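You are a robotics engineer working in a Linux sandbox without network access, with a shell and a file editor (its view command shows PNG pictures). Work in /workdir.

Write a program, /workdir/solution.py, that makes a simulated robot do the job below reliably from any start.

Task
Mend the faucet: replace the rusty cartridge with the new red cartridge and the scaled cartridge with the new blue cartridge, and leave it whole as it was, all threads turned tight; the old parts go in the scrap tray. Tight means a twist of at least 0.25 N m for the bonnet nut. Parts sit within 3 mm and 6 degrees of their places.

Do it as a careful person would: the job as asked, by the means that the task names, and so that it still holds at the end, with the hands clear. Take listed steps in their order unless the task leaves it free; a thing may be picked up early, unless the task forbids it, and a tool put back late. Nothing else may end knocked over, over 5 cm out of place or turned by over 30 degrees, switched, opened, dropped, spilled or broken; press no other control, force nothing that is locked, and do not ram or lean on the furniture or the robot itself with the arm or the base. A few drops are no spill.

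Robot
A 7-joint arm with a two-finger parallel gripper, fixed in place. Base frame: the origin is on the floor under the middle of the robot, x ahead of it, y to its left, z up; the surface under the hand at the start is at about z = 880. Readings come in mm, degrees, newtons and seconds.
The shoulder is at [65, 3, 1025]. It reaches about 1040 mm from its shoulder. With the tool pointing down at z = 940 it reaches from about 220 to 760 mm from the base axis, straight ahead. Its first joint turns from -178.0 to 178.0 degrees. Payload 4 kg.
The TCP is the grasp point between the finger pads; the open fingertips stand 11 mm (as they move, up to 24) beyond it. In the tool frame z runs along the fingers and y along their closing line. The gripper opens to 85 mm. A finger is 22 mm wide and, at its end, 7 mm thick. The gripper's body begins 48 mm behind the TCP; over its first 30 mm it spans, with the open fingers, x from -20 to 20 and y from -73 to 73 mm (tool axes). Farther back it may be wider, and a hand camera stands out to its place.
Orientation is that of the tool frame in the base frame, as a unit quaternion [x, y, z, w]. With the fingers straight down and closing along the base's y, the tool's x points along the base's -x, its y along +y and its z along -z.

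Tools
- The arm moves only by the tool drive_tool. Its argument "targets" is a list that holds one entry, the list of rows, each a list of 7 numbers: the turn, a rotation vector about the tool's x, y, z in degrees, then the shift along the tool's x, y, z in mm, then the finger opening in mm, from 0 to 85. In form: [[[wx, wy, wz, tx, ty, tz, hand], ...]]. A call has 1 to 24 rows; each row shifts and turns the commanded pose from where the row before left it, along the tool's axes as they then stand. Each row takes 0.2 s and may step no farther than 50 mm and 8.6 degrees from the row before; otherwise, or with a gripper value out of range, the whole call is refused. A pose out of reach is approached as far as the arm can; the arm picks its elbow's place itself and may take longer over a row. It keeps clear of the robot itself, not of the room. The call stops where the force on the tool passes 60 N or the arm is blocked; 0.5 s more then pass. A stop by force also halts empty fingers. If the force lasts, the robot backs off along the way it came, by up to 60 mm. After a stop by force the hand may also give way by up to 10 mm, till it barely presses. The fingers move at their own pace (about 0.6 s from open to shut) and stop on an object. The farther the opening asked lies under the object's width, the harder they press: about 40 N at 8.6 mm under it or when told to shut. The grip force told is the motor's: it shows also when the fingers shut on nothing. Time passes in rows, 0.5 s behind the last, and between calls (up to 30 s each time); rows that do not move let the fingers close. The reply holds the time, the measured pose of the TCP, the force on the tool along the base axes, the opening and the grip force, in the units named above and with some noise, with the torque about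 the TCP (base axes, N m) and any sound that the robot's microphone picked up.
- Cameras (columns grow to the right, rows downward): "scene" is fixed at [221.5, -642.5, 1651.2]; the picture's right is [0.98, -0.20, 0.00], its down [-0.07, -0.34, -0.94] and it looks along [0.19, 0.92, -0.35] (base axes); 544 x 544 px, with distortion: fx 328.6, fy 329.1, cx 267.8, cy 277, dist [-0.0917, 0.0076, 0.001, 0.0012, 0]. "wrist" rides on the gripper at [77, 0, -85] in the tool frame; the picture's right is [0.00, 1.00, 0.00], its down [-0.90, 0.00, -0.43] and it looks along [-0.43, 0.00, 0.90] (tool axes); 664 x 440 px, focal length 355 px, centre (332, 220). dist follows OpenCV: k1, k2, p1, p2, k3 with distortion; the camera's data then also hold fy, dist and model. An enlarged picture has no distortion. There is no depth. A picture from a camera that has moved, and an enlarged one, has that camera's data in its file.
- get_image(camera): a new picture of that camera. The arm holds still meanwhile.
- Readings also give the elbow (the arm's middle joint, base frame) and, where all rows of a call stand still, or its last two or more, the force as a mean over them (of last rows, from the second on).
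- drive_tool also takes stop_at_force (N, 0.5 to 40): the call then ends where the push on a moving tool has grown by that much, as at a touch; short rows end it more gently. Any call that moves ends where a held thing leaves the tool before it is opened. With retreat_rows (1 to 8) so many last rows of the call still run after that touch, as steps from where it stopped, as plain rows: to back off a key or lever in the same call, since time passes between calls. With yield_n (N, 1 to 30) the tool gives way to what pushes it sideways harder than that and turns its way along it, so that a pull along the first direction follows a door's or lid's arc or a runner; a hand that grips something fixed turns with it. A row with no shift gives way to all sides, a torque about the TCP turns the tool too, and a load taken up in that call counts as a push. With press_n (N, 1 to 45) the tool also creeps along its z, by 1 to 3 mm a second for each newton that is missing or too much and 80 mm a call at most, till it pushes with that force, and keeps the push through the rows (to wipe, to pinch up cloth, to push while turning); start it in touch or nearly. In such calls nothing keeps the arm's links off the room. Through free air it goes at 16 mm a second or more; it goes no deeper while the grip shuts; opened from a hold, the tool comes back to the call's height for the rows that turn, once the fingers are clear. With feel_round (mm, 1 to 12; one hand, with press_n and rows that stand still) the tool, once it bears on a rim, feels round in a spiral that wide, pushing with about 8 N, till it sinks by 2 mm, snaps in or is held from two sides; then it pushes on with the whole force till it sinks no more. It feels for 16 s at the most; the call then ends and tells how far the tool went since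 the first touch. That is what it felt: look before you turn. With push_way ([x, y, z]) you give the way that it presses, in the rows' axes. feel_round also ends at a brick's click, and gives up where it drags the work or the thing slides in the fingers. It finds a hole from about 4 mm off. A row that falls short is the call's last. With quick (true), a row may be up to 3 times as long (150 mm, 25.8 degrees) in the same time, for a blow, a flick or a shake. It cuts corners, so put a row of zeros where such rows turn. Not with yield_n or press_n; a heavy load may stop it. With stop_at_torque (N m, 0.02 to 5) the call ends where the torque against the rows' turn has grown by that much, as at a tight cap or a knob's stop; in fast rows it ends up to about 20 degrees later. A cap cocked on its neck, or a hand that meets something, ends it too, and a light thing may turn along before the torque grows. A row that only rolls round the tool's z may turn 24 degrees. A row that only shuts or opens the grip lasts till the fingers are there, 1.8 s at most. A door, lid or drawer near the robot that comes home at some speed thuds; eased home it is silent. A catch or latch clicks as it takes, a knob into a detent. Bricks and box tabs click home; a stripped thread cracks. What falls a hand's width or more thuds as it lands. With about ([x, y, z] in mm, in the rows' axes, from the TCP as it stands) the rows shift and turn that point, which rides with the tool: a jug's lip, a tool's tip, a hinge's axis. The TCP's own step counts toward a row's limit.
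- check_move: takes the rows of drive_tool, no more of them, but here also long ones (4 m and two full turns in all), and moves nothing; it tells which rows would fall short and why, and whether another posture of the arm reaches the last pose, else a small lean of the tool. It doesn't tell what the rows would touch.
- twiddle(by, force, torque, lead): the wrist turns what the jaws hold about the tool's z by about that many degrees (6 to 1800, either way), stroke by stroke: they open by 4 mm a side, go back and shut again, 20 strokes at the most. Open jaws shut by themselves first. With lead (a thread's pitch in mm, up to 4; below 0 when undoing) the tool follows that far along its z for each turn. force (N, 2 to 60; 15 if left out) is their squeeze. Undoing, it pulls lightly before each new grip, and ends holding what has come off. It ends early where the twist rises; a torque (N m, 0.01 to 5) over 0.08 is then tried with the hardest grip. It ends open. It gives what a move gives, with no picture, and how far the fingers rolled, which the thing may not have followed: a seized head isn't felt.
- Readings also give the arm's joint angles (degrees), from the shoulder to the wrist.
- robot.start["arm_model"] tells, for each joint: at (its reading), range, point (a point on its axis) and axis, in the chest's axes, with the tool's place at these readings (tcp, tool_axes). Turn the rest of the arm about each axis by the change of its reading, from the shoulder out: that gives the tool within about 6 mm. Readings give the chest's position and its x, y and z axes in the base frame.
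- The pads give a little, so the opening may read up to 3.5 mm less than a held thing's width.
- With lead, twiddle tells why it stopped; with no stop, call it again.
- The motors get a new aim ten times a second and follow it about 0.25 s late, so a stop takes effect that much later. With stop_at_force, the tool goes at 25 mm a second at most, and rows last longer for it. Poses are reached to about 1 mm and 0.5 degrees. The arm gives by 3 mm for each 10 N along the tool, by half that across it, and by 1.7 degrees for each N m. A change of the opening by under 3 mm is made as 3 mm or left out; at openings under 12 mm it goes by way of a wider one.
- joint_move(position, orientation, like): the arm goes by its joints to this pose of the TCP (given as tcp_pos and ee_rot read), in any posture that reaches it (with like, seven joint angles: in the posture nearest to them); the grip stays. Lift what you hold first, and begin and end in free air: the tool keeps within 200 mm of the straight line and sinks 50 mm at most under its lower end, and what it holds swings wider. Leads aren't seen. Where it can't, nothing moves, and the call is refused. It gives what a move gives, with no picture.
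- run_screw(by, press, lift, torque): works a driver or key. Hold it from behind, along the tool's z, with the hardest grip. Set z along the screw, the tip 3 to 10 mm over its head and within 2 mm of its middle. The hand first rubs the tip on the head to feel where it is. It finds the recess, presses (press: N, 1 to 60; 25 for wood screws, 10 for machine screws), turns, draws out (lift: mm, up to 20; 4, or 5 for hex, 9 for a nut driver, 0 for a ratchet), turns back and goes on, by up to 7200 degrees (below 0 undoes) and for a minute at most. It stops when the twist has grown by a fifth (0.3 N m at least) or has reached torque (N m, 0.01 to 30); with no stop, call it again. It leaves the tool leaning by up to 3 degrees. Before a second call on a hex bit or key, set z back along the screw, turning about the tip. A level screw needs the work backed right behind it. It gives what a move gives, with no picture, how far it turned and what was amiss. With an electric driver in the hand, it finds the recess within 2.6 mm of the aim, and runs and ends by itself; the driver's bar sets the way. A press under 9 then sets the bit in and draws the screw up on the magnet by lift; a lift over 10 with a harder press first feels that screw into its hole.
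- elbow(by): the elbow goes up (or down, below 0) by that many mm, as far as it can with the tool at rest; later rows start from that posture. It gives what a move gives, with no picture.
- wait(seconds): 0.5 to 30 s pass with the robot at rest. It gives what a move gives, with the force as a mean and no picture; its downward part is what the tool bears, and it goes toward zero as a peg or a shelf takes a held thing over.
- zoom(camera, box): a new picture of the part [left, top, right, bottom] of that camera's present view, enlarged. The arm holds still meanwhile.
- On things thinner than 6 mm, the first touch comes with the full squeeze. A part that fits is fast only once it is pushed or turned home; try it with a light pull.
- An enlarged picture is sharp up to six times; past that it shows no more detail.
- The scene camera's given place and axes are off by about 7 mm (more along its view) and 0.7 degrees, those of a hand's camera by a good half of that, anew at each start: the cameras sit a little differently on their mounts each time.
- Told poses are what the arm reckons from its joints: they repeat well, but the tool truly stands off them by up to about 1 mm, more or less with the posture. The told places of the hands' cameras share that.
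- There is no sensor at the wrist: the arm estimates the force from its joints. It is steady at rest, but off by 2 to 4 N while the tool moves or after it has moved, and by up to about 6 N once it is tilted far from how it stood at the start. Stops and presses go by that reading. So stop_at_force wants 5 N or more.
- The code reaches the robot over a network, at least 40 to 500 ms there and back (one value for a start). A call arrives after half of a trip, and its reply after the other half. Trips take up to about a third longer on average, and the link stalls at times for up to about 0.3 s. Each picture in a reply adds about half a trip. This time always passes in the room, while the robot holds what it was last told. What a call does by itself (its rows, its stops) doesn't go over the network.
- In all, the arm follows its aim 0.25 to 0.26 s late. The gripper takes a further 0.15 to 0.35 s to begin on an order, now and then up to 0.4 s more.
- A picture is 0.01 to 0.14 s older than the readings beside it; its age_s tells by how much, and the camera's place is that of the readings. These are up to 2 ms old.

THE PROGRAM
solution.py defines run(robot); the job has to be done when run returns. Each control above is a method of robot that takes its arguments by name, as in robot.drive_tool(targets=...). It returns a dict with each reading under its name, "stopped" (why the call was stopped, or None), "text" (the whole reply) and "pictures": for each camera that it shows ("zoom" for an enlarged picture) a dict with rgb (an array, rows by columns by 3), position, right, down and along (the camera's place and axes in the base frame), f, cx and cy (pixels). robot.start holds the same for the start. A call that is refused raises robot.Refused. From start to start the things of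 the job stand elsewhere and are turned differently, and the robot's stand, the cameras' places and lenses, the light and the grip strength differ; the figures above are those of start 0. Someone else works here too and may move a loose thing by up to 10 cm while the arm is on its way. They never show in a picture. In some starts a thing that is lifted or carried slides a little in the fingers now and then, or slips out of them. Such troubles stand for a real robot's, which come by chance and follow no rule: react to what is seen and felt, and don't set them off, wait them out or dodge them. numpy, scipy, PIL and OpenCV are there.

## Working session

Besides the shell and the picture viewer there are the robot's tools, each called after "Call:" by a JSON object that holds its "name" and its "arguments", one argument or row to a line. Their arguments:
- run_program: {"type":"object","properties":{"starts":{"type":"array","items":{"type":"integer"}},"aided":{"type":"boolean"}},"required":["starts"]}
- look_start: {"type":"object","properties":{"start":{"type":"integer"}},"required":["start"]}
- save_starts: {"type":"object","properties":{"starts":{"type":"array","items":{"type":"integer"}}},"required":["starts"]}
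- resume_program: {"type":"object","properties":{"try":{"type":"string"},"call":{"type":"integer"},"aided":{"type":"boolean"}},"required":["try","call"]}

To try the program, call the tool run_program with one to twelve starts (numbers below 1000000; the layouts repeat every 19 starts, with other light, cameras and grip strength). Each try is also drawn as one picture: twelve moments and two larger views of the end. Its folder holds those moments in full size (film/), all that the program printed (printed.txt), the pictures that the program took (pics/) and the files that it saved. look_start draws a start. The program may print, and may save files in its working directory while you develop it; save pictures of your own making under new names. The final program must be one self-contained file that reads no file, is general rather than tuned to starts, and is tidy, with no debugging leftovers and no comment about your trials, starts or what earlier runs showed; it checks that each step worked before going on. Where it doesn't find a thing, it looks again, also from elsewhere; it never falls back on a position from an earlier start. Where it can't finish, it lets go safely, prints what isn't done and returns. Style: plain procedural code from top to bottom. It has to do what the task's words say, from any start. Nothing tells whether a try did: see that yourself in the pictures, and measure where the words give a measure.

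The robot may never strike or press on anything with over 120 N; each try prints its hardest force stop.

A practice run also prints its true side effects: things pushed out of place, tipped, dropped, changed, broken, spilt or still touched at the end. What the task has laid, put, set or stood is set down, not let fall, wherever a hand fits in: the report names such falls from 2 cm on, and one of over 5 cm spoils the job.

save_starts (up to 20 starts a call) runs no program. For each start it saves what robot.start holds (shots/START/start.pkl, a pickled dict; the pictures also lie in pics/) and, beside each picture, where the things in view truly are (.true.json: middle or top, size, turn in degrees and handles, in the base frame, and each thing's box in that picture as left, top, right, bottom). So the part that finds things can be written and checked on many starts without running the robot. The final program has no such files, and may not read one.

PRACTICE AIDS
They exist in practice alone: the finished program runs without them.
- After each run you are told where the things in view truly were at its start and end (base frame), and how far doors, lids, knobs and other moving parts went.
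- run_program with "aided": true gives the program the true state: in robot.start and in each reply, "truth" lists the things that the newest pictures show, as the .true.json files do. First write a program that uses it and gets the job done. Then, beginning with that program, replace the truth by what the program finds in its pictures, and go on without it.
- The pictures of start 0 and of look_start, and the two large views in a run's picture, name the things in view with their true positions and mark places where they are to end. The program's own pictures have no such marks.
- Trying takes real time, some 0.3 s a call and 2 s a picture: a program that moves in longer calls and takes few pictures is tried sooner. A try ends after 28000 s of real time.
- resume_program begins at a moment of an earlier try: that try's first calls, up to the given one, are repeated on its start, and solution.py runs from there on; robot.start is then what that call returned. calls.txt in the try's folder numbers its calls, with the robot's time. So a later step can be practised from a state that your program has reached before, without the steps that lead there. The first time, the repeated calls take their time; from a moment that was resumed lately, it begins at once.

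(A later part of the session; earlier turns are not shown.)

```bash
cd /workdir && ls && wc -l src/* && cat build.sh && cat src/a_head.py
```

```text
build.sh
dev
old
pics
runs
shots
solution.py
src
start0
v
  166 src/a_head.py
  104 src/b_motion.py
  188 src/c_clear.py
  137 src/d_camera.py
  175 src/e_fit.py
  170 src/f_faucet.py
  415 src/g_find.py
  330 src/h_carry.py
   54 src/i_screw.py
  124 src/z_run.py
 1863 total
#!/bin/bash
cd /workdir; cat src/[a-z]_*.py "$@" > solution.py; python3 -m pyflakes solution.py 2>/dev/null; python3 -c "import solution"; wc -l solution.py
"""Mend the faucet: swap both cartridges, tighten the nuts, put the handles back.

Lengths are in mm and angles in degrees, in the robot's base frame. A hand's yaw is the
direction of the tool's x axis, which is the side that carries the camera. A part has a foot
(the middle of its underside) and axes: z runs up through it, x along its lever or its ports.
"""
from itertools import product

import cv2
import numpy as np
from scipy.optimize import least_squares, minimize
from scipy.spatial.transform import Rotation

UP = np.array([0.0, 0.0, 1.0])

# The arm.
SHOULDER = np.array([60.0, 0.0, 1025.0])
UPPER_ARM, FOREARM = 421.0, 314.0
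ARM_REACH = 722.0           # shoulder to wrist centre, short of the stretched arm
ARM_FOLDED = 265.0          # the same, short of the folded arm
STRONG_REACH = 460.0        # out to here from the shoulder, the wrist can pull hard upward
NEAREST = 175.0             # from the first joint's axis to the TCP
HAND_LENGTH = 310.0         # wrist centre to TCP
WRIST_BEND = (30.0, 113.0)  # between forearm and fingers, with a reserve
ROLL_RANGE = 155.0          # of the last joint, with a reserve
TIP = 24.0                  # shut fingertips beyond the TCP

# The faucet. Heights count from the bench.
VALVE_SPACING = 203.2
CAP_HEIGHT = 143.5
CAP_RADIUS = 9.5
BASE_PLATE = (0, 138, 55, 0, 8)     # the stand's boxes: middle, half length, half width, bottom, top
TOP_PLATE = (0, 138, 40, 35, 42)
DECK = (0, 126, 29, 42, 62)
STAND = (BASE_PLATE, TOP_PLATE, DECK, (-135, 3, 39, 8, 40), (135, 3, 39, 8, 40))
STEM_TEETH = (68.2, 4.1, 4.75)      # sixteen: height over the foot, inner and outer radius
NUT_WIDTH = 42.8
NUT_GRIP = 24.5             # the TCP over the nut's foot
NUT_OPENING = 58.0
THREAD_PITCH = 1.5
THREAD_LENGTH = 4.5
TIGHT_TORQUE = 0.5
TRAY_HALF = (55.0, 75.0)
TRAY_FLOOR = 4.0
TRAY_HEIGHT = 30.0

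# Kinds of part: a stack of drums (from, to, radius) with further circles (height, radius) on it,
# the foot's height on the valve, where it can be gripped (the TCP's height, the width there), and
# the tilts at which it may come to rest.
SEAT = {'drums': [(0, 25.3, 16.5)], 'circles': [(26, 12.65), (24.3, 11.4)], 'top': 26, 'seated': 64}
CARTRIDGE = {'drums': [(1, 25.6, 11), (25.6, 34.2, 15), (35, 68, 4.75)], 'circles': [(69.2, 3.5), (7.5, 11.25)],
             'top': 69, 'seated': 64, 'grips': [(61.5, 9.6), (30, 30)],
             'tilts': (0, 20, 40, 60, 81, 100, 120, 140)}
NUT = {'drums': [(0.8, 25.3, 21.35)], 'circles': [(25.5, 5.5), (0.5, 18)],
       'top': 26, 'seated': 77, 'grips': [(NUT_GRIP, NUT_WIDTH)],
       'tilts': (0, 20, 40, 70, 90, 110, 140, 160, 180)}
HANDLE = {'drums': [(0.6, 24, 14.45)], 'circles': [(27.4, 12), (28.1, CAP_RADIUS), (0.1, 5)],
          'lever': np.array([(15, 6.2, 23), (58.5, 4.6, 23), (58.5, -4.6, 23), (15, -6.2, 23)]),
          'top': 28.5, 'seated': 115, 'grips': [(26, 28.3)],
          'tilts': (0, 20, 45, 70, 90, 110, 135, 160, 180)}

S = {}                      # latest readings and all that has been found so far


class Trouble(Exception):
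    """A step that went wrong."""


# ---------------------------------------------------------------- geometry

def by_first(entry):
    return entry[0]


def wrap(angle, period=360.0):
    return (angle + period / 2) % period - period / 2


def heading(angle):
    angle = np.radians(angle)
    return np.stack([np.cos(angle), np.sin(angle), 0 * angle], -1)


def bearing(vector):
    return np.degrees(np.arctan2(vector[1], vector[0]))


def azimuth(point):
    return bearing(point - SHOULDER)


def at_height(point, z):
    return np.array([point[0], point[1], z], float)


def apart(a, b):
    """Distance as seen from above."""
    return float(np.hypot(a[0] - b[0], a[1] - b[1]))


def unit(vector):
    return vector / max(np.linalg.norm(vector), 1e-9)


def turn(rotvec):
    return Rotation.from_rotvec(rotvec, degrees=True).as_matrix()


def angle_between(axes, other):
    return np.degrees(Rotation.from_matrix(axes.T @ other).magnitude())


def swing(a, b):
    """Rotation vector of the shortest turn from direction a to direction b."""
    axis = np.cross(a, b)
    return unit(axis) * np.degrees(np.arctan2(np.linalg.norm(axis), a @ b))


def hand_axes(yaw, lean=(0.0, 0.0, 0.0)):
    """Tool axes for fingers down at this yaw, then leant by a rotation vector."""
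    return turn(lean) @ np.column_stack([heading(yaw), heading(yaw - 90), -UP])


def yaw_and_lean(axes):
    lean = swing(-UP, axes[:, 2])
    return bearing(turn(-lean) @ axes[:, 0]), lean


def fingertip(width):
    """How far the fingertips stand beyond the TCP at this opening."""
    return TIP - 13 * (max(width, 0) / 85) ** 2.4


def ceiling(point, axes):
    """Highest TCP over this point that the arm reaches with these tool axes."""
    wrist = point - HAND_LENGTH * axes[:, 2]
    room = ARM_REACH ** 2 - apart(wrist, SHOULDER) ** 2
    return SHOULDER[2] + np.sign(room) * np.sqrt(abs(room)) + HAND_LENGTH * axes[2, 2]


def forearm(point, axes):
    """The forearm's direction, in the tool's axes, when the elbow is on top."""
    wrist = point - HAND_LENGTH * axes[:, 2] - SHOULDER
    span = np.linalg.norm(wrist)
    bend = np.arccos(np.clip((FOREARM ** 2 + span ** 2 - UPPER_ARM ** 2) / (2 * FOREARM * span), -1, 1))
    slope = np.arcsin(wrist[2] / span) - bend
    return (np.cos(slope) * unit(at_height(wrist, 0)) + np.sin(slope) * UP) @ axes


def last_joint(point, axes):
    return bearing(forearm(point, axes))


def strain(point, axes):
    """How far a pose lies beyond the arm's easy range, in degrees or the like; below zero within it."""
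    wrist, arm = point - HAND_LENGTH * axes[:, 2], forearm(point, axes)
    bend = np.degrees(np.arccos(np.clip(arm[2], -1, 1)))
    near = max(NEAREST - min(apart(point, SHOULDER), apart(wrist, SHOULDER)), ARM_FOLDED - np.linalg.norm(wrist - SHOULDER))
    return max(point[2] - ceiling(point, axes), near / 3, abs(bearing(arm)) - ROLL_RANGE,
               WRIST_BEND[0] - bend, 1.5 * (bend - WRIST_BEND[1]))


def reachable(point, axes):
    return strain(point, axes) <= 0
```

```bash
cd /workdir && cat src/b_motion.py src/c_clear.py src/d_camera.py
```

```text
# ---------------------------------------------------------------- motion

def note(reply):
    S['p'] = np.array(reply['tcp_pos'], float)
    S['R'] = Rotation.from_quat(reply['ee_rot']).as_matrix()
    S['force'] = np.array(reply['force'], float)
    S['width'] = reply['grip_width']
    S['joints'] = np.array(reply['joint angles'], float)
    S['elbow'] = np.array(reply['elbow'], float)
    return reply


def drive(rows, **options):
    """Send rows of turn and shift with the present grip, until they end or are stopped."""
    rows = [[float(x) for x in row] + [float(S['grip'])] for row in rows]
    for first in range(0, len(rows), 24):
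        reply = note(S['robot'].drive_tool(targets=[rows[first:first + 24]], **options))
        if S['held'] and (S['width'] < 4 or 'left the tool' in (reply['stopped'] or '')):
            part, S['held'] = S['held'], None
            part.update(place='lost', foot=S['p'])
            raise Trouble(f"the {part['name']} slipped out of the fingers")
        if reply['stopped']:
            break
    return reply


def rest(rows=2):
    return drive([[0] * 6] * rows)


def poses_between(p0, R0, p1, R1, step=40.0):
    """Poses along a straight line; the hand rolls the way that keeps the last joint in range."""
    (yaw0, lean0), (yaw1, lean1) = yaw_and_lean(R0), yaw_and_lean(R1)
    roll = last_joint(p1, R1) - last_joint(p0, R0) + wrap(azimuth(p1) - azimuth(p0))
    roll += wrap(yaw1 - yaw0 - roll)
    if abs(wrap(roll)) < 10:
        roll = wrap(roll)
    count = int(max(1, np.ceil(np.linalg.norm(p1 - p0) / step),
                    np.ceil((abs(roll) + np.linalg.norm(lean1 - lean0)) / 8.2)))
    return [(p0 + (p1 - p0) * k, hand_axes(yaw0 + roll * k, lean0 + (lean1 - lean0) * k))
            for k in np.arange(1, count + 1) / count]


def follow(poses, **options):
    """Drive through these poses, with further ones put in where a step is too long."""
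    rows, p, R = [], S['p'], S['R']
    for goal in poses:
        for q, Q in poses_between(p, R, *goal, step=45.0):
            rows.append([*Rotation.from_matrix(R.T @ Q).as_rotvec(degrees=True), *(R.T @ (q - p))])
            p, R = q, Q
    return drive(rows, **options)


def move(p, R=None, step=30.0, **options):
    R = S['R'] if R is None else R
    return follow(poses_between(S['p'], S['R'], np.array(p, float), R, step), **options)


def settle(p, R):
    """Take out what error is left from a pose."""
    for _ in range(3):
        if np.linalg.norm(S['p'] - p) < 0.6 and angle_between(S['R'], R) < 0.4:
            break
        move(p, R)


def feel_to(p, R=None, force=7):
    """Move slowly till something is in the way twice at the same place. Tells whether the point was reached."""
    for attempt in range(6):
        before = S['p']
        if not move(p, R, step=4, stop_at_force=force)['stopped']:
            return True
        if attempt and np.linalg.norm(S['p'] - before) < 0.8:
            break
    return False


def roll(angle, rate, lead=0.0, **options):
    """Roll the hand, anticlockwise as seen from above, rising by `lead` a turn. Tells how far, and if it stopped."""
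    count = int(np.ceil(abs(angle) / rate))
    before = yaw_and_lean(S['R'])[0]
    reply = drive([[0, 0, -angle / count, 0, 0, -lead * angle / count / 360]] * count, **options)
    return abs(angle / 2 + wrap(yaw_and_lean(S['R'])[0] - before - angle / 2)), bool(reply['stopped'])


def set_grip(opening):
    """Open or shut, wait till the fingers stand, and tell their opening."""
    S['grip'] = opening
    rest(1)
    for _ in range(5):
        before = S['width']
        rest(2)
        if abs(S['width'] - before) < 0.6:
            break
    return S['width']


def swing_to(p, R):
    """Go there by the joints, into the plain posture with the elbow on top."""
    like = [azimuth(p), 10, 0, 75, 0, 95, last_joint(p, R)]
    note(S['robot'].joint_move(position=[float(x) for x in p], like=[float(x) for x in like],
                               orientation=[float(x) for x in Rotation.from_matrix(R).as_quat()]))


# ---------------------------------------------------------------- keeping clear

def faucet_line():
    return bearing(S['valves']['hot']['seat']['foot'] - S['valves']['cold']['seat']['foot'])


def on_faucet(along, front, height=0.0):
    """A point counted from the middle between the valves: towards the hot one, to the front and up."""
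    middle = sum(valve['seat']['foot'] for valve in S['valves'].values()) / 2
    line = faucet_line()
    return at_height(middle, S['bench'] + height) + along * heading(line) + front * heading(line + 90)


def from_faucet(points):
    """How far points lie along the faucet, to its front and over the bench."""
    return np.moveaxis((points - on_faucet(0, 0)) @ turn(faucet_line() * UP), -1, 0)


def block(a, b, radius, top, bottom=0.0, half_width=0.0):
    """An obstacle: seen from above, all that lies within the radius of a strip from a to b."""
    along = heading(bearing(b - a))
    return [*(a + b)[:2] / 2, *along[:2], apart(a, b) / 2, half_width, radius, bottom, top]


def rods(shape):
    """The shape as round rods: both ends, in its own axes, and the radius."""
    found = [(low * UP, high * UP, radius) for low, high, radius in shape['drums'][:-1]]
    low, _, radius = shape['drums'][-1]
    found.append((low * UP, shape['top'] * UP, radius))
    if 'lever' in shape:
        found.append((np.array([15, 0, 21]), np.array([58, 0, 22]), 5.0))
    return found


def obstacles(without=()):
    """The faucet, the tray and the parts as blocks, and a wall where the working space ends."""
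    bench = S['bench']
    blocks = [block(on_faucet(middle + 2 - half, 0), on_faucet(middle + half - 2, 0), 2, bench + top, bench + low, wide - 2)
              for middle, half, wide, low, top in STAND]
    blocks.append(block(on_faucet(655, -500), on_faucet(655, 500), 300, bench + 330))
    blocks.append(block(on_faucet(0, 0), on_faucet(0, 0), 18, bench + 95))
    arch = [on_faucet(0, 42 - 42 * np.cos(angle), 161 + 42 * np.sin(angle)) for angle in np.linspace(0, np.pi, 7)]
    spout = [on_faucet(0, 0, 95)] + arch + [on_faucet(0, 84, 148)]
    blocks += [block(a, b, 9, max(a[2], b[2]) + 8, min(a[2], b[2]) - 8) for a, b in zip(spout, spout[1:])]
    if S['tray']:
        corners = [in_tray(x * TRAY_HALF[0], y * TRAY_HALF[1]) for x, y in ((1, 1), (1, -1), (-1, -1), (-1, 1))]
        blocks += [block(corners[k - 1], corners[k], 3, bench + TRAY_HEIGHT) for k in range(4)]
    for part in S['parts']:
        if part['place'] not in ('hand', 'lost') and not any(part is other for other in without):
            for start, end, radius in rods(part['shape']):
                a, b = part['foot'] + part['axes'] @ start, part['foot'] + part['axes'] @ end
                bulge = radius * np.hypot(*unit(b - a)[:2])
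                blocks.append(block(a, b, max(radius, 9), max(a[2], b[2]) + bulge, min(a[2], b[2]) - bulge))
    return np.array(blocks, np.float32)


def distances(blocks, points):
    """How far each of these points is from the nearest block."""
    x, y, z = np.moveaxis(np.asarray(points, np.float32)[..., None], -2, 0)
    middle_x, middle_y, cos, sin, half_length, half_width, radius, bottom, top = blocks.T
    x, y = x - middle_x, y - middle_y
    along, across = np.abs(x * cos + y * sin) - half_length, np.abs(y * cos - x * sin) - half_width
    beside = np.hypot(np.maximum(along, 0), np.maximum(across, 0)) - radius
    over = np.maximum(bottom - z, z - top)
    return np.where((beside > 0) & (over > 0), np.hypot(beside, over), np.maximum(beside, over)).min(-1)


def box_points(*ranges, pitch=15):
    """Points on the surface of a box, given by its ranges in x, y and z."""
    steps = [np.linspace(low, high, int(np.ceil(abs(high - low) / pitch)) + 1) for low, high in ranges]
    points = np.stack(np.meshgrid(*steps), -1).reshape(-1, 3)
    return points[(points[..., None] == np.array(ranges)).any((1, 2))]


def hand_points(width):
    """Fingers, body, camera and wrist as points in the tool's axes."""
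    tip, inner, outer = fingertip(width), width / 2, 62 + 0.14 * width
    finger = np.vstack([box_points((-11, 11), (inner, inner + 13), (tip, tip), pitch=5),
                        box_points((-11, 11), (inner, inner + 13), (tip - 38, tip - 9)),
                        box_points((-19, 19), (inner + 2, inner + 36), (tip - 60, tip - 38))])
    wrist = 40 * heading(np.arange(0, 360, 24.0)) - np.arange(100, 220, 16)[:, None, None] * UP
    return np.vstack([finger, finger * [1, -1, 1], wrist.reshape(-1, 3),
                      box_points((-20, 20), (-outer, outer), (-100, tip - 60)),
                      box_points((-55, -40), (-15, 15), (-125, -85)),
                      box_points((45, 99), (-15, 15), (-128, -85)),
                      box_points((38, 82), (-52, 52), (-163, -148))])


def part_points(shape, foot, axes, rings=4):
    """Points round a part that stands at this pose."""
    points = []
    for start, end, radius in rods(shape):
        ring = radius * heading(np.arange(0, 360, 30.0)) @ turn(swing(UP, unit(end - start))).T
        points += [middle + ring for middle in np.linspace(start, end, rings)]
    return foot + np.vstack(points) @ axes.T


def room(blocks, points, poses, least=-np.inf):
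    """The least distance from the blocks of points that ride with the hand; it gives up once that is under `least`."""
    spare = np.inf
    for p, R in poses:
        spare = min(spare, float(distances(blocks, p + points @ R.T).min()))
        if spare < least:
            break
    return spare


def clutter_height(points):
    """How high other people's things stand on the bench at these points."""
    corner, heights = S['clutter']
    return sample(heights, (points - corner)[..., :2] / 4)


def cluttered(points, p, R):
    """How many of the points that ride with the hand are as low as the things under them."""
    points = p + points @ R.T
    return np.sum(points[:, 2] < S['bench'] + clutter_height(points) - 1)


def route(stops, floor, slanting, step):
    """Poses to rise by, to cross by through these stops no lower than `floor`, and to come down by."""
    line = stops[:1] + [pose for start, end in zip(stops, stops[1:]) for pose in poses_between(*start, *end, step)]
    across = []
    for p, R in line:
        ramps = [end[2] + 0.6 * apart(p, end) for end, _ in (stops[0], stops[-1]) if slanting]
        across.append((at_height(p, min(max(p[2], min([floor] + ramps)), ceiling(p, R))), R))
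    return poses_between(*stops[0], *across[0], step), across[1:], poses_between(*across[-1], *stops[-1], step)


def ways_to(p, R, floor):
    """Ways to a pose by some point between, turning all along or just there, each with a cost."""
    start, goal = (S['p'], S['R']), (p, R)
    line = [start] + poses_between(*start, *goal, 14)
    middle, halfway = line[len(line) // 2]
    ways = []
    for shift in level_grid(np.zeros(3), 180, 60).reshape(-1, 3):
        via = middle + shift
        for extra, turns in ((0, [(via, halfway)]), (150, [(via, S['R']), (via, R)])):
            cost, stops = extra + np.linalg.norm(shift), [start, *turns, goal]
            ways += [(cost + 1.5 * rise + 250 * slanting, (stops, floor + rise, slanting))
                     for rise in range(0, 211, 30) for slanting in (False, True)]
    return sorted(ways, key=by_first)


def cross_to(p, R):
    """Go to a pose by the lowest way that is clear, with whatever the hand holds; by feel if it is tight."""
    points = hand_points(S['width'] if S['held'] else max(S['width'], S['grip']))
    if S['held']:
        points = np.vstack([points, part_points(S['held']['shape'], *S['held']['grasp']['hold'])])
    blocks = obstacles()
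    wanted = min(15, room(blocks, points, [(S['p'], S['R']), (p, R)]) - 1)
    floor = S['bench'] + 80 - min((points @ R[2]).min(), (points @ S['R'][2]).min())
    if apart(p, S['p']) < 5 and angle_between(R, S['R']) < 15:
        floor = S['bench']
    lowest, allowed = min(p[2], S['p'][2], floor) - 1, max(strain(S['p'], S['R']), strain(p, R), 0) + 5
    merit, best = -np.inf, None
    for cost, way in ways_to(p, R, floor):
        if wanted - cost / 100 <= merit:
            break
        poses = sum(route(*way, 14), [])
        if all(q[2] > lowest and strain(q, Q) < allowed for q, Q in poses):
            least = max(merit + cost / 100, min(wanted, 0) - 3)
            spare = min(room(blocks, points, poses[::4] + poses, least), wanted)
            if spare >= least and not (way[2] and any(cluttered(points, *pose) for pose in poses)):
                merit, best = spare - cost / 100, way
                care = {'stop_at_force': 12} if spare < 2 else {}
    if not best:
        raise Trouble('there is no clear way for the hand')
    for leg in route(*best, 30):
        end, axes = leg[-1]
        if np.linalg.norm(end - S['p']) > 1 or angle_between(axes, S['R']) > 0.5:
            if not follow(leg, **care)['stopped'] and 6 < np.linalg.norm(end - S['p']) < 25:
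                move(end, axes, **care)
            if np.linalg.norm(end - S['p']) > 6:
                raise Trouble('the hand was held up on its way')


def travel(p, R):
    """Go to a pose with the elbow on top, where the joints stay far from their limits."""
    outward = azimuth(S['p'] - HAND_LENGTH * S['R'][:, 2])
    if abs((S['elbow'] - SHOULDER) @ heading(outward + 90)) > 60:
        note(S['robot'].elbow(by=200))
    if abs(S['joints'][0]) > 140 and abs(S['joints'][0] - outward) > 90:
        cross_to(at_height(SHOULDER + 330 * heading(outward), S['bench'] + 380), hand_axes(outward))
        swing_to(S['p'], S['R'])
    cross_to(p, R)


# ---------------------------------------------------------------- cameras

def view_of(picture):
    """A picture with its lens and its told pose."""
    p, R = np.array(picture['position'], float), np.column_stack([picture['right'], picture['down'], picture['along']])
    return {'rgb': picture['rgb'], 'dist': picture.get('dist'), 'p': p, 'R': R, 'told': (p, R),
            'f': np.array([picture['f'], picture.get('fy', picture['f'])]),
            'c': np.array([picture['cx'], picture['cy']]) - 0.5}


def on_hand(view, p, R, mount):
    """A wrist view with the hand at this pose; the mount is a turn and a shift of the camera in its own axes."""
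    axes = R @ S['eye_axes']
    return dict(view, hand=(p, R, S['width']), R=axes @ turn(mount[:3]), p=p + R @ S['eye'] + axes @ mount[3:])


def hand_in(view):
    """The hand's pose as a wrist picture tells it, which is finer than the arm's own reading."""
    R = view['told'][1] @ S['eye_axes'].T
    return view['told'][0] - S['eye_offset'] - R @ S['eye'], Rotation.from_matrix(R).as_matrix()


def wrist_view(picture):
    view = dict(view_of(picture), reading=(S['p'], S['R']))
    S['p'], S['R'] = hand_in(view)
    return on_hand(view, S['p'], S['R'], S['mount'])


def look():
    return wrist_view(S['robot'].get_image(camera='wrist')['pictures']['wrist'])


def look_from_afar():
    return view_of(S['robot'].get_image(camera='scene')['pictures']['scene'])


def look_closely(point, half):
    """An enlarged wrist picture of all within `half` mm of a point."""
    view = on_hand(S['lens'], S['p'], S['R'], S['mount'])
    size = np.array(view['rgb'].shape[1::-1])
    depth = max((point - view['p']) @ view['R'][:, 2], 1.0)
    span = size * np.clip(2 * half * view['f'][0] / depth / size[1], 1 / 6, 1)
    corner = np.clip(project(view, point) - span / 2, 0, size - span)
    box = [int(x) for x in (*corner, *(corner + span))]
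    return wrist_view(S['robot'].zoom(camera='wrist', box=box)['pictures']['zoom'])


def view_from(point, slant, distance, yaws=(), without=()):
    """Take the camera to a clear sight of the point, `slant` off the fingers' way and near one of the yaws."""
    options = []
    for lean in (0, 15):
        for farther in (0, 40, 80):
            for yaw in range(0, 360, 15):
                R = hand_axes(yaw, -lean * heading(azimuth(point) + 90))
                back = R @ [np.sin(np.radians(slant)), 0, -np.cos(np.radians(slant))]
                p = point + (distance + farther) * back - R @ S['eye']
                if reachable(p, R):
                    effort = np.linalg.norm(p - S['p']) + abs(last_joint(p, R) - last_joint(S['p'], S['R']))
                    off = min((abs(wrap(yaw - wanted)) for wanted in yaws), default=0)
                    options.append((4 * lean + farther + 0.2 * effort + 3 * off, p, R, back))
    options.sort(key=by_first)
    blocks, others, points = obstacles(), obstacles(without), hand_points(max(S['width'], S['grip']))
    for margin in (15, 5, -100):
        for _, p, R, back in options:
            sight_line = point + np.arange(10, distance, 8)[:, None] * back
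            if distances(others, sight_line).min() > margin and room(blocks, points, [(p, R)]) > 12:
                return travel(p, R)
    raise Trouble('there is no place to look from')


def project(view, points):
    local = (np.asarray(points, float) - view['p']) @ view['R']
    xy = local[..., :2] / np.maximum(local[..., 2:], 1.0)
    if view['dist'] is not None:
        k1, k2, p1, p2, k3 = view['dist']
        x, y = np.moveaxis(np.clip(xy, -1.5, 1.5), -1, 0)
        r = x * x + y * y
        gain = 1 + r * (k1 + r * (k2 + r * k3))
        xy = np.stack([x * gain + 2 * p1 * x * y + p2 * (r + 2 * x * x),
                       y * gain + 2 * p2 * x * y + p1 * (r + 2 * y * y)], -1)
    return xy * view['f'] + view['c']


def on_plane(view, pixels, z):
    """Where the rays through these pixels meet the level z."""
    xy = (np.reshape(pixels, (-1, 2)) - view['c']) / view['f']
    if view['dist'] is not None and len(xy):
        xy = cv2.undistortPoints(xy[:, None], np.eye(3), np.asarray(view['dist'], float))[:, 0]
    rays = np.column_stack([xy, np.ones(len(xy))]) @ view['R'].T
    points = view['p'] + rays * ((z - view['p'][2]) / np.minimum(rays[:, 2:], -1e-3))
    return points.reshape(np.shape(pixels)[:-1] + (3,))


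def in_picture(view, pixels, margin=2):
    size = np.array(view['rgb'].shape[1::-1])
    return np.all((pixels >= margin) & (pixels <= size - 1 - margin), axis=-1)


def sample(image, pixels):
    flat = np.asarray(pixels, np.float32).reshape(-1, 2)
    padded = np.pad(flat, ((0, 512 - len(flat) % 512), (0, 0))).reshape(-1, 512, 2)
    values = cv2.remap(image, padded, None, cv2.INTER_LINEAR).reshape((-1,) + image.shape[2:])
    return values[:len(flat)].reshape(np.shape(pixels)[:-1] + image.shape[2:])


def level_grid(centre, half, pitch):
    """Points of a level square; rows run along y and columns along x."""
    steps = np.arange(-round(half / pitch), round(half / pitch) + 1) * pitch
    x, y = np.meshgrid(steps, steps)
    return centre + np.stack([x, y, 0 * x], -1)


def light_and_slope(view):
    """A smoothed picture on a scale of even noise, and how steeply it changes."""
    light = cv2.GaussianBlur(np.sqrt(view['rgb'].astype(np.float32) + 8), (0, 0), 1.2)
    return light, np.hypot(cv2.Sobel(light, -1, 1, 0), cv2.Sobel(light, -1, 0, 1)).max(-1) / 8


def tint(rgb, colour):
    """How strongly each pixel shows the colour, whatever its brightness."""
    r, g, b = np.moveaxis(rgb.astype(np.float32), -1, 0)
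    if colour == 'red':
        excess = r - g - 1.5 * np.maximum(g - b, 0) - np.maximum(b - g, 0)
    elif colour == 'blue':
        excess = np.minimum(b - r, 2 * (b - g))
    else:
        excess = np.minimum(g - b, 4 * (r - g) + 20)
    return 3 * excess / (r + g + b + 60)


def peaks(image, floor, count, spacing=5):
    """Columns, rows and heights of the highest local maxima."""
    rows, columns = np.nonzero((image >= cv2.dilate(image, np.ones((spacing, spacing)))) & (image > floor))
    order = np.argsort(-image[rows, columns])[:count]
    return np.column_stack([columns[order], rows[order]]), image[rows[order], columns[order]]
```

```bash
cd /workdir && cat src/e_fit.py src/f_faucet.py
```

```text
# ---------------------------------------------------------------- fitting outlines

def edge_field(view, blur):
    """Thin edges as doubled-angle vectors, blurred so that a clear edge reads 1 along its line."""
    if 'edges' not in view:
        light = light_and_slope(view)[0]
        dx, dy = cv2.Sobel(light, -1, 1, 0) / 8, cv2.Sobel(light, -1, 0, 1) / 8
        field = np.dstack([(dx * dx - dy * dy).mean(-1), (2 * dx * dy).mean(-1)])
        size = np.linalg.norm(field, axis=-1) + 1e-9
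        half = np.arctan2(field[..., 1], field[..., 0]) / 2
        across = np.dstack([np.cos(half), np.sin(half)])
        pixels = np.dstack(np.meshgrid(np.arange(size.shape[1]), np.arange(size.shape[0])))
        crest = (size >= sample(size, pixels + across)) & (size > sample(size, pixels - across))
        weight = crest * size / (size + 0.06 ** 2) * np.abs(across).max(-1) ** -1
        view['edges'] = {0: (field * (weight / size)[..., None]).astype(np.float32)}
    blur = round(blur * 2) / 2
    if blur not in view['edges']:
        view['edges'][blur] = cv2.GaussianBlur(view['edges'][0], (0, 0), blur) * np.float32(2.5 * blur)
    return view['edges'][blur]


def lever_edges(shape):
    """Points and tangents along the rim of the shape's lever, if it has one."""
    points, tangents = [np.zeros((0, 3))], [np.zeros((0, 3))]
    corners = shape.get('lever', ())
    for start, end in zip(corners, corners[1:]):
        points.append(np.linspace(start, end, int(np.linalg.norm(end - start) / 1.5) + 2))
        tangents.append(np.tile(unit(end - start), (len(points[-1]), 1)))
    return np.vstack(points), np.vstack(tangents)


def outline(shape, eye):
    """Points and tangents of the shape's edges that show from the eye, all in the shape's axes."""
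    points, tangents = ([edges] for edges in lever_edges(shape))
    circles = list(shape['circles'])
    off_axis = max(np.hypot(eye[0], eye[1]), 1.0)
    for low, high, radius in shape['drums']:
        circles += [(low, radius), (high, radius)]
        graze = np.degrees(np.arccos(min(radius / off_axis, 1.0)))
        heights = np.arange(low + 1, high, 2.0 * np.linalg.norm(eye) / off_axis)
        for side in (-graze, graze) if graze > 30 else ():
            points.append(radius * heading(bearing(eye) + side) + heights[:, None] * UP)
            tangents.append(np.tile(UP, (len(heights), 1)))
    for height, radius in circles:
        ring = heading(np.linspace(0, 360, int(radius * 2.5) + 12, endpoint=False))
        if shape is HANDLE and height == shape['drums'][-1][1]:         # its shoulder is rounded
            ring = ring[ring @ unit(eye * [1, 1, 0]) < 0.25 + (eye[2] > 0.97 * np.linalg.norm(eye))]
        points.append(radius * ring + height * UP)
        tangents.append(np.cross(UP, ring))
    points, tangents = np.vstack(points), np.vstack(tangents)
    sight = (eye - points) / np.linalg.norm(eye - points, axis=1, keepdims=True)
    rays = points[:, None] + np.arange(0.8, 75, 1.2)[:, None] * sight[:, None]
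    out = np.hypot(rays[..., 0], rays[..., 1])
    shows = np.ones(len(points), bool)
    for low, high, radius in shape['drums']:
        shows &= ~((out < radius - 0.25) & (rays[..., 2] > low + 0.1) & (rays[..., 2] < high - 0.1)).any(1)
    return points[shows], tangents[shows]


def in_sight(view, points):
    """Which points lie in the picture and not behind the hand's own fingers."""
    p, R, width = view['hand']
    eye, local = (view['p'] - p) @ R, (points - p) @ R
    rays = local[:, None] + np.linspace(0, 0.9, 60)[:, None] * (eye - local)[:, None]
    x, y, z = np.abs(rays[..., 0]), np.abs(rays[..., 1]) - width / 2, rays[..., 2] - fingertip(width)
    pad = (x < 12) & (y > -0.5) & (y < 15) & (z < 1)
    link = (x < 20) & (y > 2) & (y < 45) & (z < -36)
    return in_picture(view, project(view, points), 4) & ~(pad | link).any(1)


def seen_outline(view, shape, foot, axes):
    """The outline in the base frame, as far as it is in sight."""
    points, tangents = outline(shape, (view['p'] - foot) @ axes)
    points, tangents = foot + points @ axes.T, tangents @ axes.T
    shows = in_sight(view, points)
    return points[shows], tangents[shows]


def agreement(view, points, tangents, slack):
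    """Share of an outline on edges of its own direction, within about `slack` mm. In a doubtful view, edges that
    all run one way count for less."""
    pixels = project(view, points)
    along = project(view, points + 0.5 * tangents) - pixels
    x, y = along[..., 0], along[..., 1]
    wanted = np.stack([y * y - x * x, -2 * x * y], -1) / (x * x + y * y + 1e-9)[..., None]
    depth = (points.reshape(-1, 3).mean(0) - view['p']) @ view['R'][:, 2]
    field = edge_field(view, np.clip(slack * view['f'][0] / max(depth, 50), 1, 12))
    found = np.clip((sample(field, pixels) * wanted).sum(-1), -0.5, 1)
    one_way = np.linalg.norm((found[..., None] * wanted).mean(-2), axis=-1)
    return found.mean(-1) - view.get('doubt', 0) * one_way


def fit_shift(view, shape, foot, axes, reach, plane=np.eye(3)):
    """Slide the shape, in the plane of two axes, to where it roughly fits best: share, foot and axes."""
    points, tangents = seen_outline(view, shape, foot, axes)
    if len(points) < 30:
        return 0.0, foot, axes
    pitch = max(0.75, reach / 16)
    shifts = level_grid(np.zeros(3), reach, pitch).reshape(-1, 3) @ plane.T
    shares = agreement(view, points + shifts[:, None], tangents, 0.7 * pitch)
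    return float(shares.max()), foot + shifts[shares.argmax()], axes


def fit_finely(views, shape, foot, axes, shifts, turns=(), slacks=(0.6, 0.3)):
    """Refine a pose along some directions and about some axes: share, foot and axes."""
    share, count = 0.0, len(shifts)
    shifts, turns = np.reshape(shifts, (-1, 3)), np.reshape(turns, (-1, 3))
    for slack in slacks:
        outlines = [(view, *seen_outline(view, shape, foot, axes)) for view in views]
        outlines = [entry for entry in outlines if len(entry[1]) >= 30]
        if not outlines:
            return 0.0, foot, axes
        middle = outlines[0][1].mean(0)

        def misfit(x):
            Q, moved = turn(2 * x[count:] @ turns), middle + x[:count] @ shifts
            return -np.mean([agreement(view, moved + (points - middle) @ Q.T, tangents @ Q.T, slack)
                             for view, points, tangents in outlines])

        simplex = slack * np.eye(count + len(turns) + 1, count + len(turns), -1)
        best = minimize(misfit, simplex[0], method='Nelder-Mead',
                        options={'initial_simplex': simplex, 'xatol': 0.03, 'fatol': 1e-3})
        Q = turn(2 * best.x[count:] @ turns)
        share, foot, axes = -best.fun, middle + best.x[:count] @ shifts + Q @ (foot - middle), Q @ axes
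    return share, foot, axes


def fit_lever(views, foot, axes):
    """The handle's axes, spun to where its lever shows."""
    points, tangents = lever_edges(HANDLE)
    spun = np.array([axes @ turn(angle * UP) for angle in range(360)]).transpose(0, 2, 1)
    return spun[sum(agreement(view, foot + points @ spun, tangents @ spun, 0.6) for view in views).argmax()].T


def hub_of(shape):
    """The round portion of a shape."""
    return {key: shape[key] for key in ('drums', 'circles', 'top')}


def fit_nearby(view, shape, foot, axes, reach):
    """Fit a part that is within reach of where it is thought to be, on the same level: share, foot and axes."""
    level = np.eye(3)[:2]
    if shape is HANDLE and axes[2, 2] > 0.999:
        foot = fit_shift(view, hub_of(shape), foot, axes, reach)[1]
        return fit_finely([view], shape, foot, fit_lever([view], foot, axes), level, [UP])
    return fit_finely([view], shape, *fit_shift(view, shape, foot, axes, reach)[1:], level)


def fit_anyhow(views, shape, spot, levels):
    """Fit a part near the spot at any tilt, its round portion down at one of the levels: share, foot and axes."""
    shifts = np.vstack([level_grid(level * UP, 24, 2.4).reshape(-1, 3) for level in levels])
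    hub, fits = hub_of(shape), []
    for tilt in shape['tilts']:
        rough = []
        for yaw in range(0, 360, 10) if tilt % 180 else [0]:
            axes = Rotation.from_euler('yz', [tilt, yaw], degrees=True).as_matrix()
            points = part_points(hub, np.zeros(3), axes)
            foot = at_height(spot - axes[:, 2] * min(shape['top'] / 2, 25), -points[:, 2].min())
            shares = np.zeros(len(shifts))
            for view in views:
                points, tangents = seen_outline(view, hub, foot + shifts.mean(0), axes)
                if len(points) >= 30:
                    shares += agreement(view, points[::3] + (shifts - shifts.mean(0))[:, None], tangents[::3], 1.5)
            rough.append((shares.max(), foot + shifts[shares.argmax()], axes))
        fits += sorted(rough, key=lambda fit: -fit[0])[:3]
    fits = [fit_finely(views, hub, foot, axes, np.eye(3), axes.T[:2], (1.2, 0.6, 0.3))
            for _, foot, axes in sorted(fits, key=lambda fit: -fit[0])[:14]]
    if shape is HANDLE:
        poses = [(foot, axes) for _, foot, axes in sorted(fits, key=lambda fit: -fit[0])[:5]]
        poses += [(foot + shape['top'] * axes[:, 2], axes * [1, -1, -1]) for foot, axes in poses]
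        fits = [fit_finely(views, shape, foot, fit_lever(views, foot, axes), np.eye(3), np.eye(3), (1.2, 0.6, 0.3))
                for foot, axes in poses]
    return max(fits, key=by_first)


# ---------------------------------------------------------------- finding the faucet

def guess_faucet(view):
    """Places of the red and the blue cap in a far view: a valve's spacing apart, on a dark stand."""
    z = S['bench'] + CAP_HEIGHT
    spots = {}
    for colour in ('red', 'blue'):
        shade = tint(view['rgb'], colour)
        around = cv2.medianBlur(np.clip(shade * 100 + 100, 0, 255).astype(np.uint8), 21) / np.float32(100) - 1
        pixels, heights = peaks(cv2.GaussianBlur(shade, (0, 0), 1.2) - around, 0.2, 400)
        spots[colour] = [(point, min(height, 0.6)) for point, height in zip(on_plane(view, pixels, z), heights)
                         if apart(point, SHOULDER) < 800][:40]
    light = cv2.GaussianBlur(view['rgb'][..., 0].astype(np.float32), (0, 0), 0.7)
    guesses = []
    for hot, redness in spots['red']:
        for cold, blueness in spots['blue']:
            error = apart(hot, cold) - VALVE_SPACING
            if abs(error) > 25:
                continue
            line = at_height((hot + cold) / 2, S['bench']) + np.linspace(-120, 120, 25)[:, None] * unit(hot - cold)
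            near = np.cross(UP, unit(hot - cold))
            near *= np.sign(near @ (view['p'] - hot))
            wall = project(view, np.stack([line + 38 * near + height * UP for height in (15, 25, 35)]))
            bench = project(view, np.stack([line + out * near for out in (70, 85)]))
            if in_picture(view, wall).all():
                dark = 1 - np.median(sample(light, wall)) / max(np.median(sample(light, bench)), 1)
                score = np.sqrt(redness * blueness) * np.exp(-(error / 16) ** 2 / 2) * max(dark, 0) ** 2
                guesses.append((score, hot, cold))
    return [guess[1:] for guess in sorted(guesses, key=lambda guess: -guess[0]) if guess[0] > 0.08]


def find_disc(view, near, radius, colour, reach):
    """Middle of the level coloured disc of this radius that lies within reach of a point, or None."""
    pitch = 0.25 if reach < 20 else 0.5
    grid = level_grid(near, reach + 2 * radius, pitch)
    shade = cv2.GaussianBlur(sample(tint(view['rgb'], colour), project(view, grid)), (0, 0), 0.4 / pitch)
    distance = np.linalg.norm(level_grid(np.zeros(3), radius + 4, pitch), axis=-1)
    inner, outer = distance < radius - 1, (distance > radius + 1) & (distance < radius + 4)
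    kernel = (inner / inner.sum() - outer / outer.sum()).astype(np.float32)
    pixels, _ = peaks(cv2.filter2D(shade, -1, kernel), 0.15, 5, int(radius / pitch))
    for column, row in pixels:
        distance = np.linalg.norm(grid - grid[row, column], axis=-1)
        low = np.median(shade[(distance > radius + 1.5) & (distance < radius + 4)])
        high = np.median(shade[distance < radius - 1.5])
        weight = np.clip((shade - low) / max(high - low, 1e-3) * 2.5 - 0.75, 0, 1) * (distance < radius + 2.5)
        area = weight.sum() * pitch ** 2 / (np.pi * radius ** 2)
        if 0.75 < area < 1.3:
            middle = (grid * weight[..., None]).sum((0, 1)) / weight.sum()
            rim = np.array([middle + (radius + 1) * heading(angle) for angle in range(0, 360, 45)])
            if apart(middle, near) < reach and in_picture(view, project(view, rim)).all():
                return middle
    return None


def new_part(name, shape, side, foot, axes, place, colour=None):
    part = {'name': name, 'shape': shape, 'side': side, 'foot': foot, 'axes': axes, 'place': place,
            'colour': colour, 'tries': 0}
    S['parts'].append(part)
    return part


def build_faucet(hot, cold):
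    """Set up the valves and their parts under these two caps."""
    S['parts'], S['valves'] = [], {}
    for side, colour, worn, cap, other in (('hot', 'red', 'rusty', hot, cold), ('cold', 'blue', 'scaled', cold, hot)):
        valve = S['valves'][side] = {'colour': colour}
        for key, name, shape in (('seat', f'{side} valve', SEAT), ('old', f'{worn} cartridge', CARTRIDGE),
                                 ('nut', f'{side} bonnet nut', NUT), ('handle', f'{side} handle', HANDLE)):
            foot = at_height(cap, S['bench'] + shape['seated'])
            valve[key] = new_part(name, shape, side, foot, turn(bearing(cap - other) * UP), side)
        valve['new'] = new_part(f'{colour} cartridge', CARTRIDGE, side, foot, np.eye(3), 'lost', colour)


def cap_of(side):
    return at_height(S['valves'][side]['seat']['foot'], S['bench'] + CAP_HEIGHT)


def hover_over(hot, cold, yaw):
    """Go to a high place from which the wrist camera overlooks both valves."""
    p, R = cold + 0.3 * (hot - cold), hand_axes(yaw)
    swing_to(at_height(p, min(S['bench'] + 320, ceiling(p, R))), R)


def find_faucet():
    """Find both caps from afar, and make sure of them from above."""
    move(at_height(S['p'], max(S['p'][2], min(S['bench'] + 320, ceiling(S['p'], S['R'])))))
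    for aside in (None, -35, 35, 0):
        if aside is not None:
            swing_to(at_height(SHOULDER + 300 * heading(aside), S['bench'] + 400), hand_axes(aside))
        for hot, cold in (guess_faucet(look_from_afar()) + guess_faucet(look()))[:3]:
            try:
                hover_over(hot, cold, bearing(hot - cold) - 90)
            except S['robot'].Refused:
                continue
            view = look()
            hot, cold = find_disc(view, hot, CAP_RADIUS, 'red', 60), find_disc(view, cold, CAP_RADIUS, 'blue', 60)
            if hot is not None and cold is not None and abs(apart(hot, cold) - VALVE_SPACING) < 20:
                return build_faucet(hot, cold)
    raise Trouble('the faucet is not to be seen')


def sight_caps():
    """Pictures of the caps from many sides: which cap, the view, and its pixel."""
    line, near = faucet_line(), azimuth(cap_of('cold'))
    stops = [(S['p'], line + roll) for roll in (-90, 0, 90)]
    stops += [(cap_of('cold') + 105 * UP, near + roll) for roll in (120, 0, -120)]
    stops += [(cap_of('cold') + 32 * UP, near + roll) for roll in (-120, 0, 120)]
    stops += [(cap_of('hot') + 32 * UP, azimuth(cap_of('hot')) + roll) for roll in (120, 0, -120)]
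    sightings = []
    for p, yaw in stops:
        travel(p, hand_axes(yaw))
        view = look()
        for index, side in enumerate(S['valves']):
            cap = find_disc(view, cap_of(side), CAP_RADIUS, S['valves'][side]['colour'], 25)
            if cap is not None:
                sightings.append((index, view, project(view, cap)))
    return sightings


def fit_mount(sightings):
    """Work out how the wrist camera truly sits, so that all sightings meet. Tells how well they do."""
    z = S['bench'] + CAP_HEIGHT
    views = [view for _, view, _ in sightings]
    told = np.linalg.lstsq(np.vstack([np.hstack([view['reading'][1], np.eye(3, 2)]) for view in views]),
                           np.hstack([view['told'][0] - view['reading'][0] for view in views]))[0]
    S['eye'], S['eye_offset'] = told[:3], at_height(told[3:], 0)

    def misses(x):
        found = []
        for index, view, pixel in sightings:
            cap = at_height(x[6 + 2 * index:], z)
            miss = on_plane(on_hand(view, *hand_in(view), x[:6]), pixel, z) - cap
            found.extend(miss[:2] / (0.1 + np.linalg.norm(view['p'] - cap) / 800))
        return np.concatenate([found, x[:3] / 0.6, x[3:6] / 4])

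    best = least_squares(misses, [*S['mount'], *cap_of('hot')[:2], *cap_of('cold')[:2]], loss='soft_l1')
    S['mount'] = best.x[:6]
    build_faucet(best.x[6:8] @ np.eye(2, 3), best.x[8:] @ np.eye(2, 3))
    return np.quantile(np.abs(best.fun), 0.85)


def touch_cap(side):
    """Set the shut fingertips on a handle's cap. Tells whether they met it."""
    cap = cap_of(side)
    S['grip'] = 0
    travel(cap + (TIP + 14) * UP, hand_axes(azimuth(cap)))
    set_grip(0)
    return not feel_to(cap + (TIP - 12) * UP, force=6)


def measure_faucet():
    """Find the valves to a fraction of a millimetre, their height by touch."""
    for _ in range(3):
        find_faucet()
        sightings = sight_caps()
        if len(sightings) < 10 or fit_mount(sightings) > 4:
            continue
        S['touches'] = {}
        for side in S['valves']:
            if touch_cap(side):
                S['touches'][side] = S['p'][2]
            move(cap_of(side) + (TIP + 20) * UP)
        set_grip(85)
        if len(S['touches']) == 2:
            S['bench'] = np.mean(list(S['touches'].values())) - TIP - CAP_HEIGHT
            fit_mount(sightings)
            return
    raise Trouble('the valves cannot be measured')
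```

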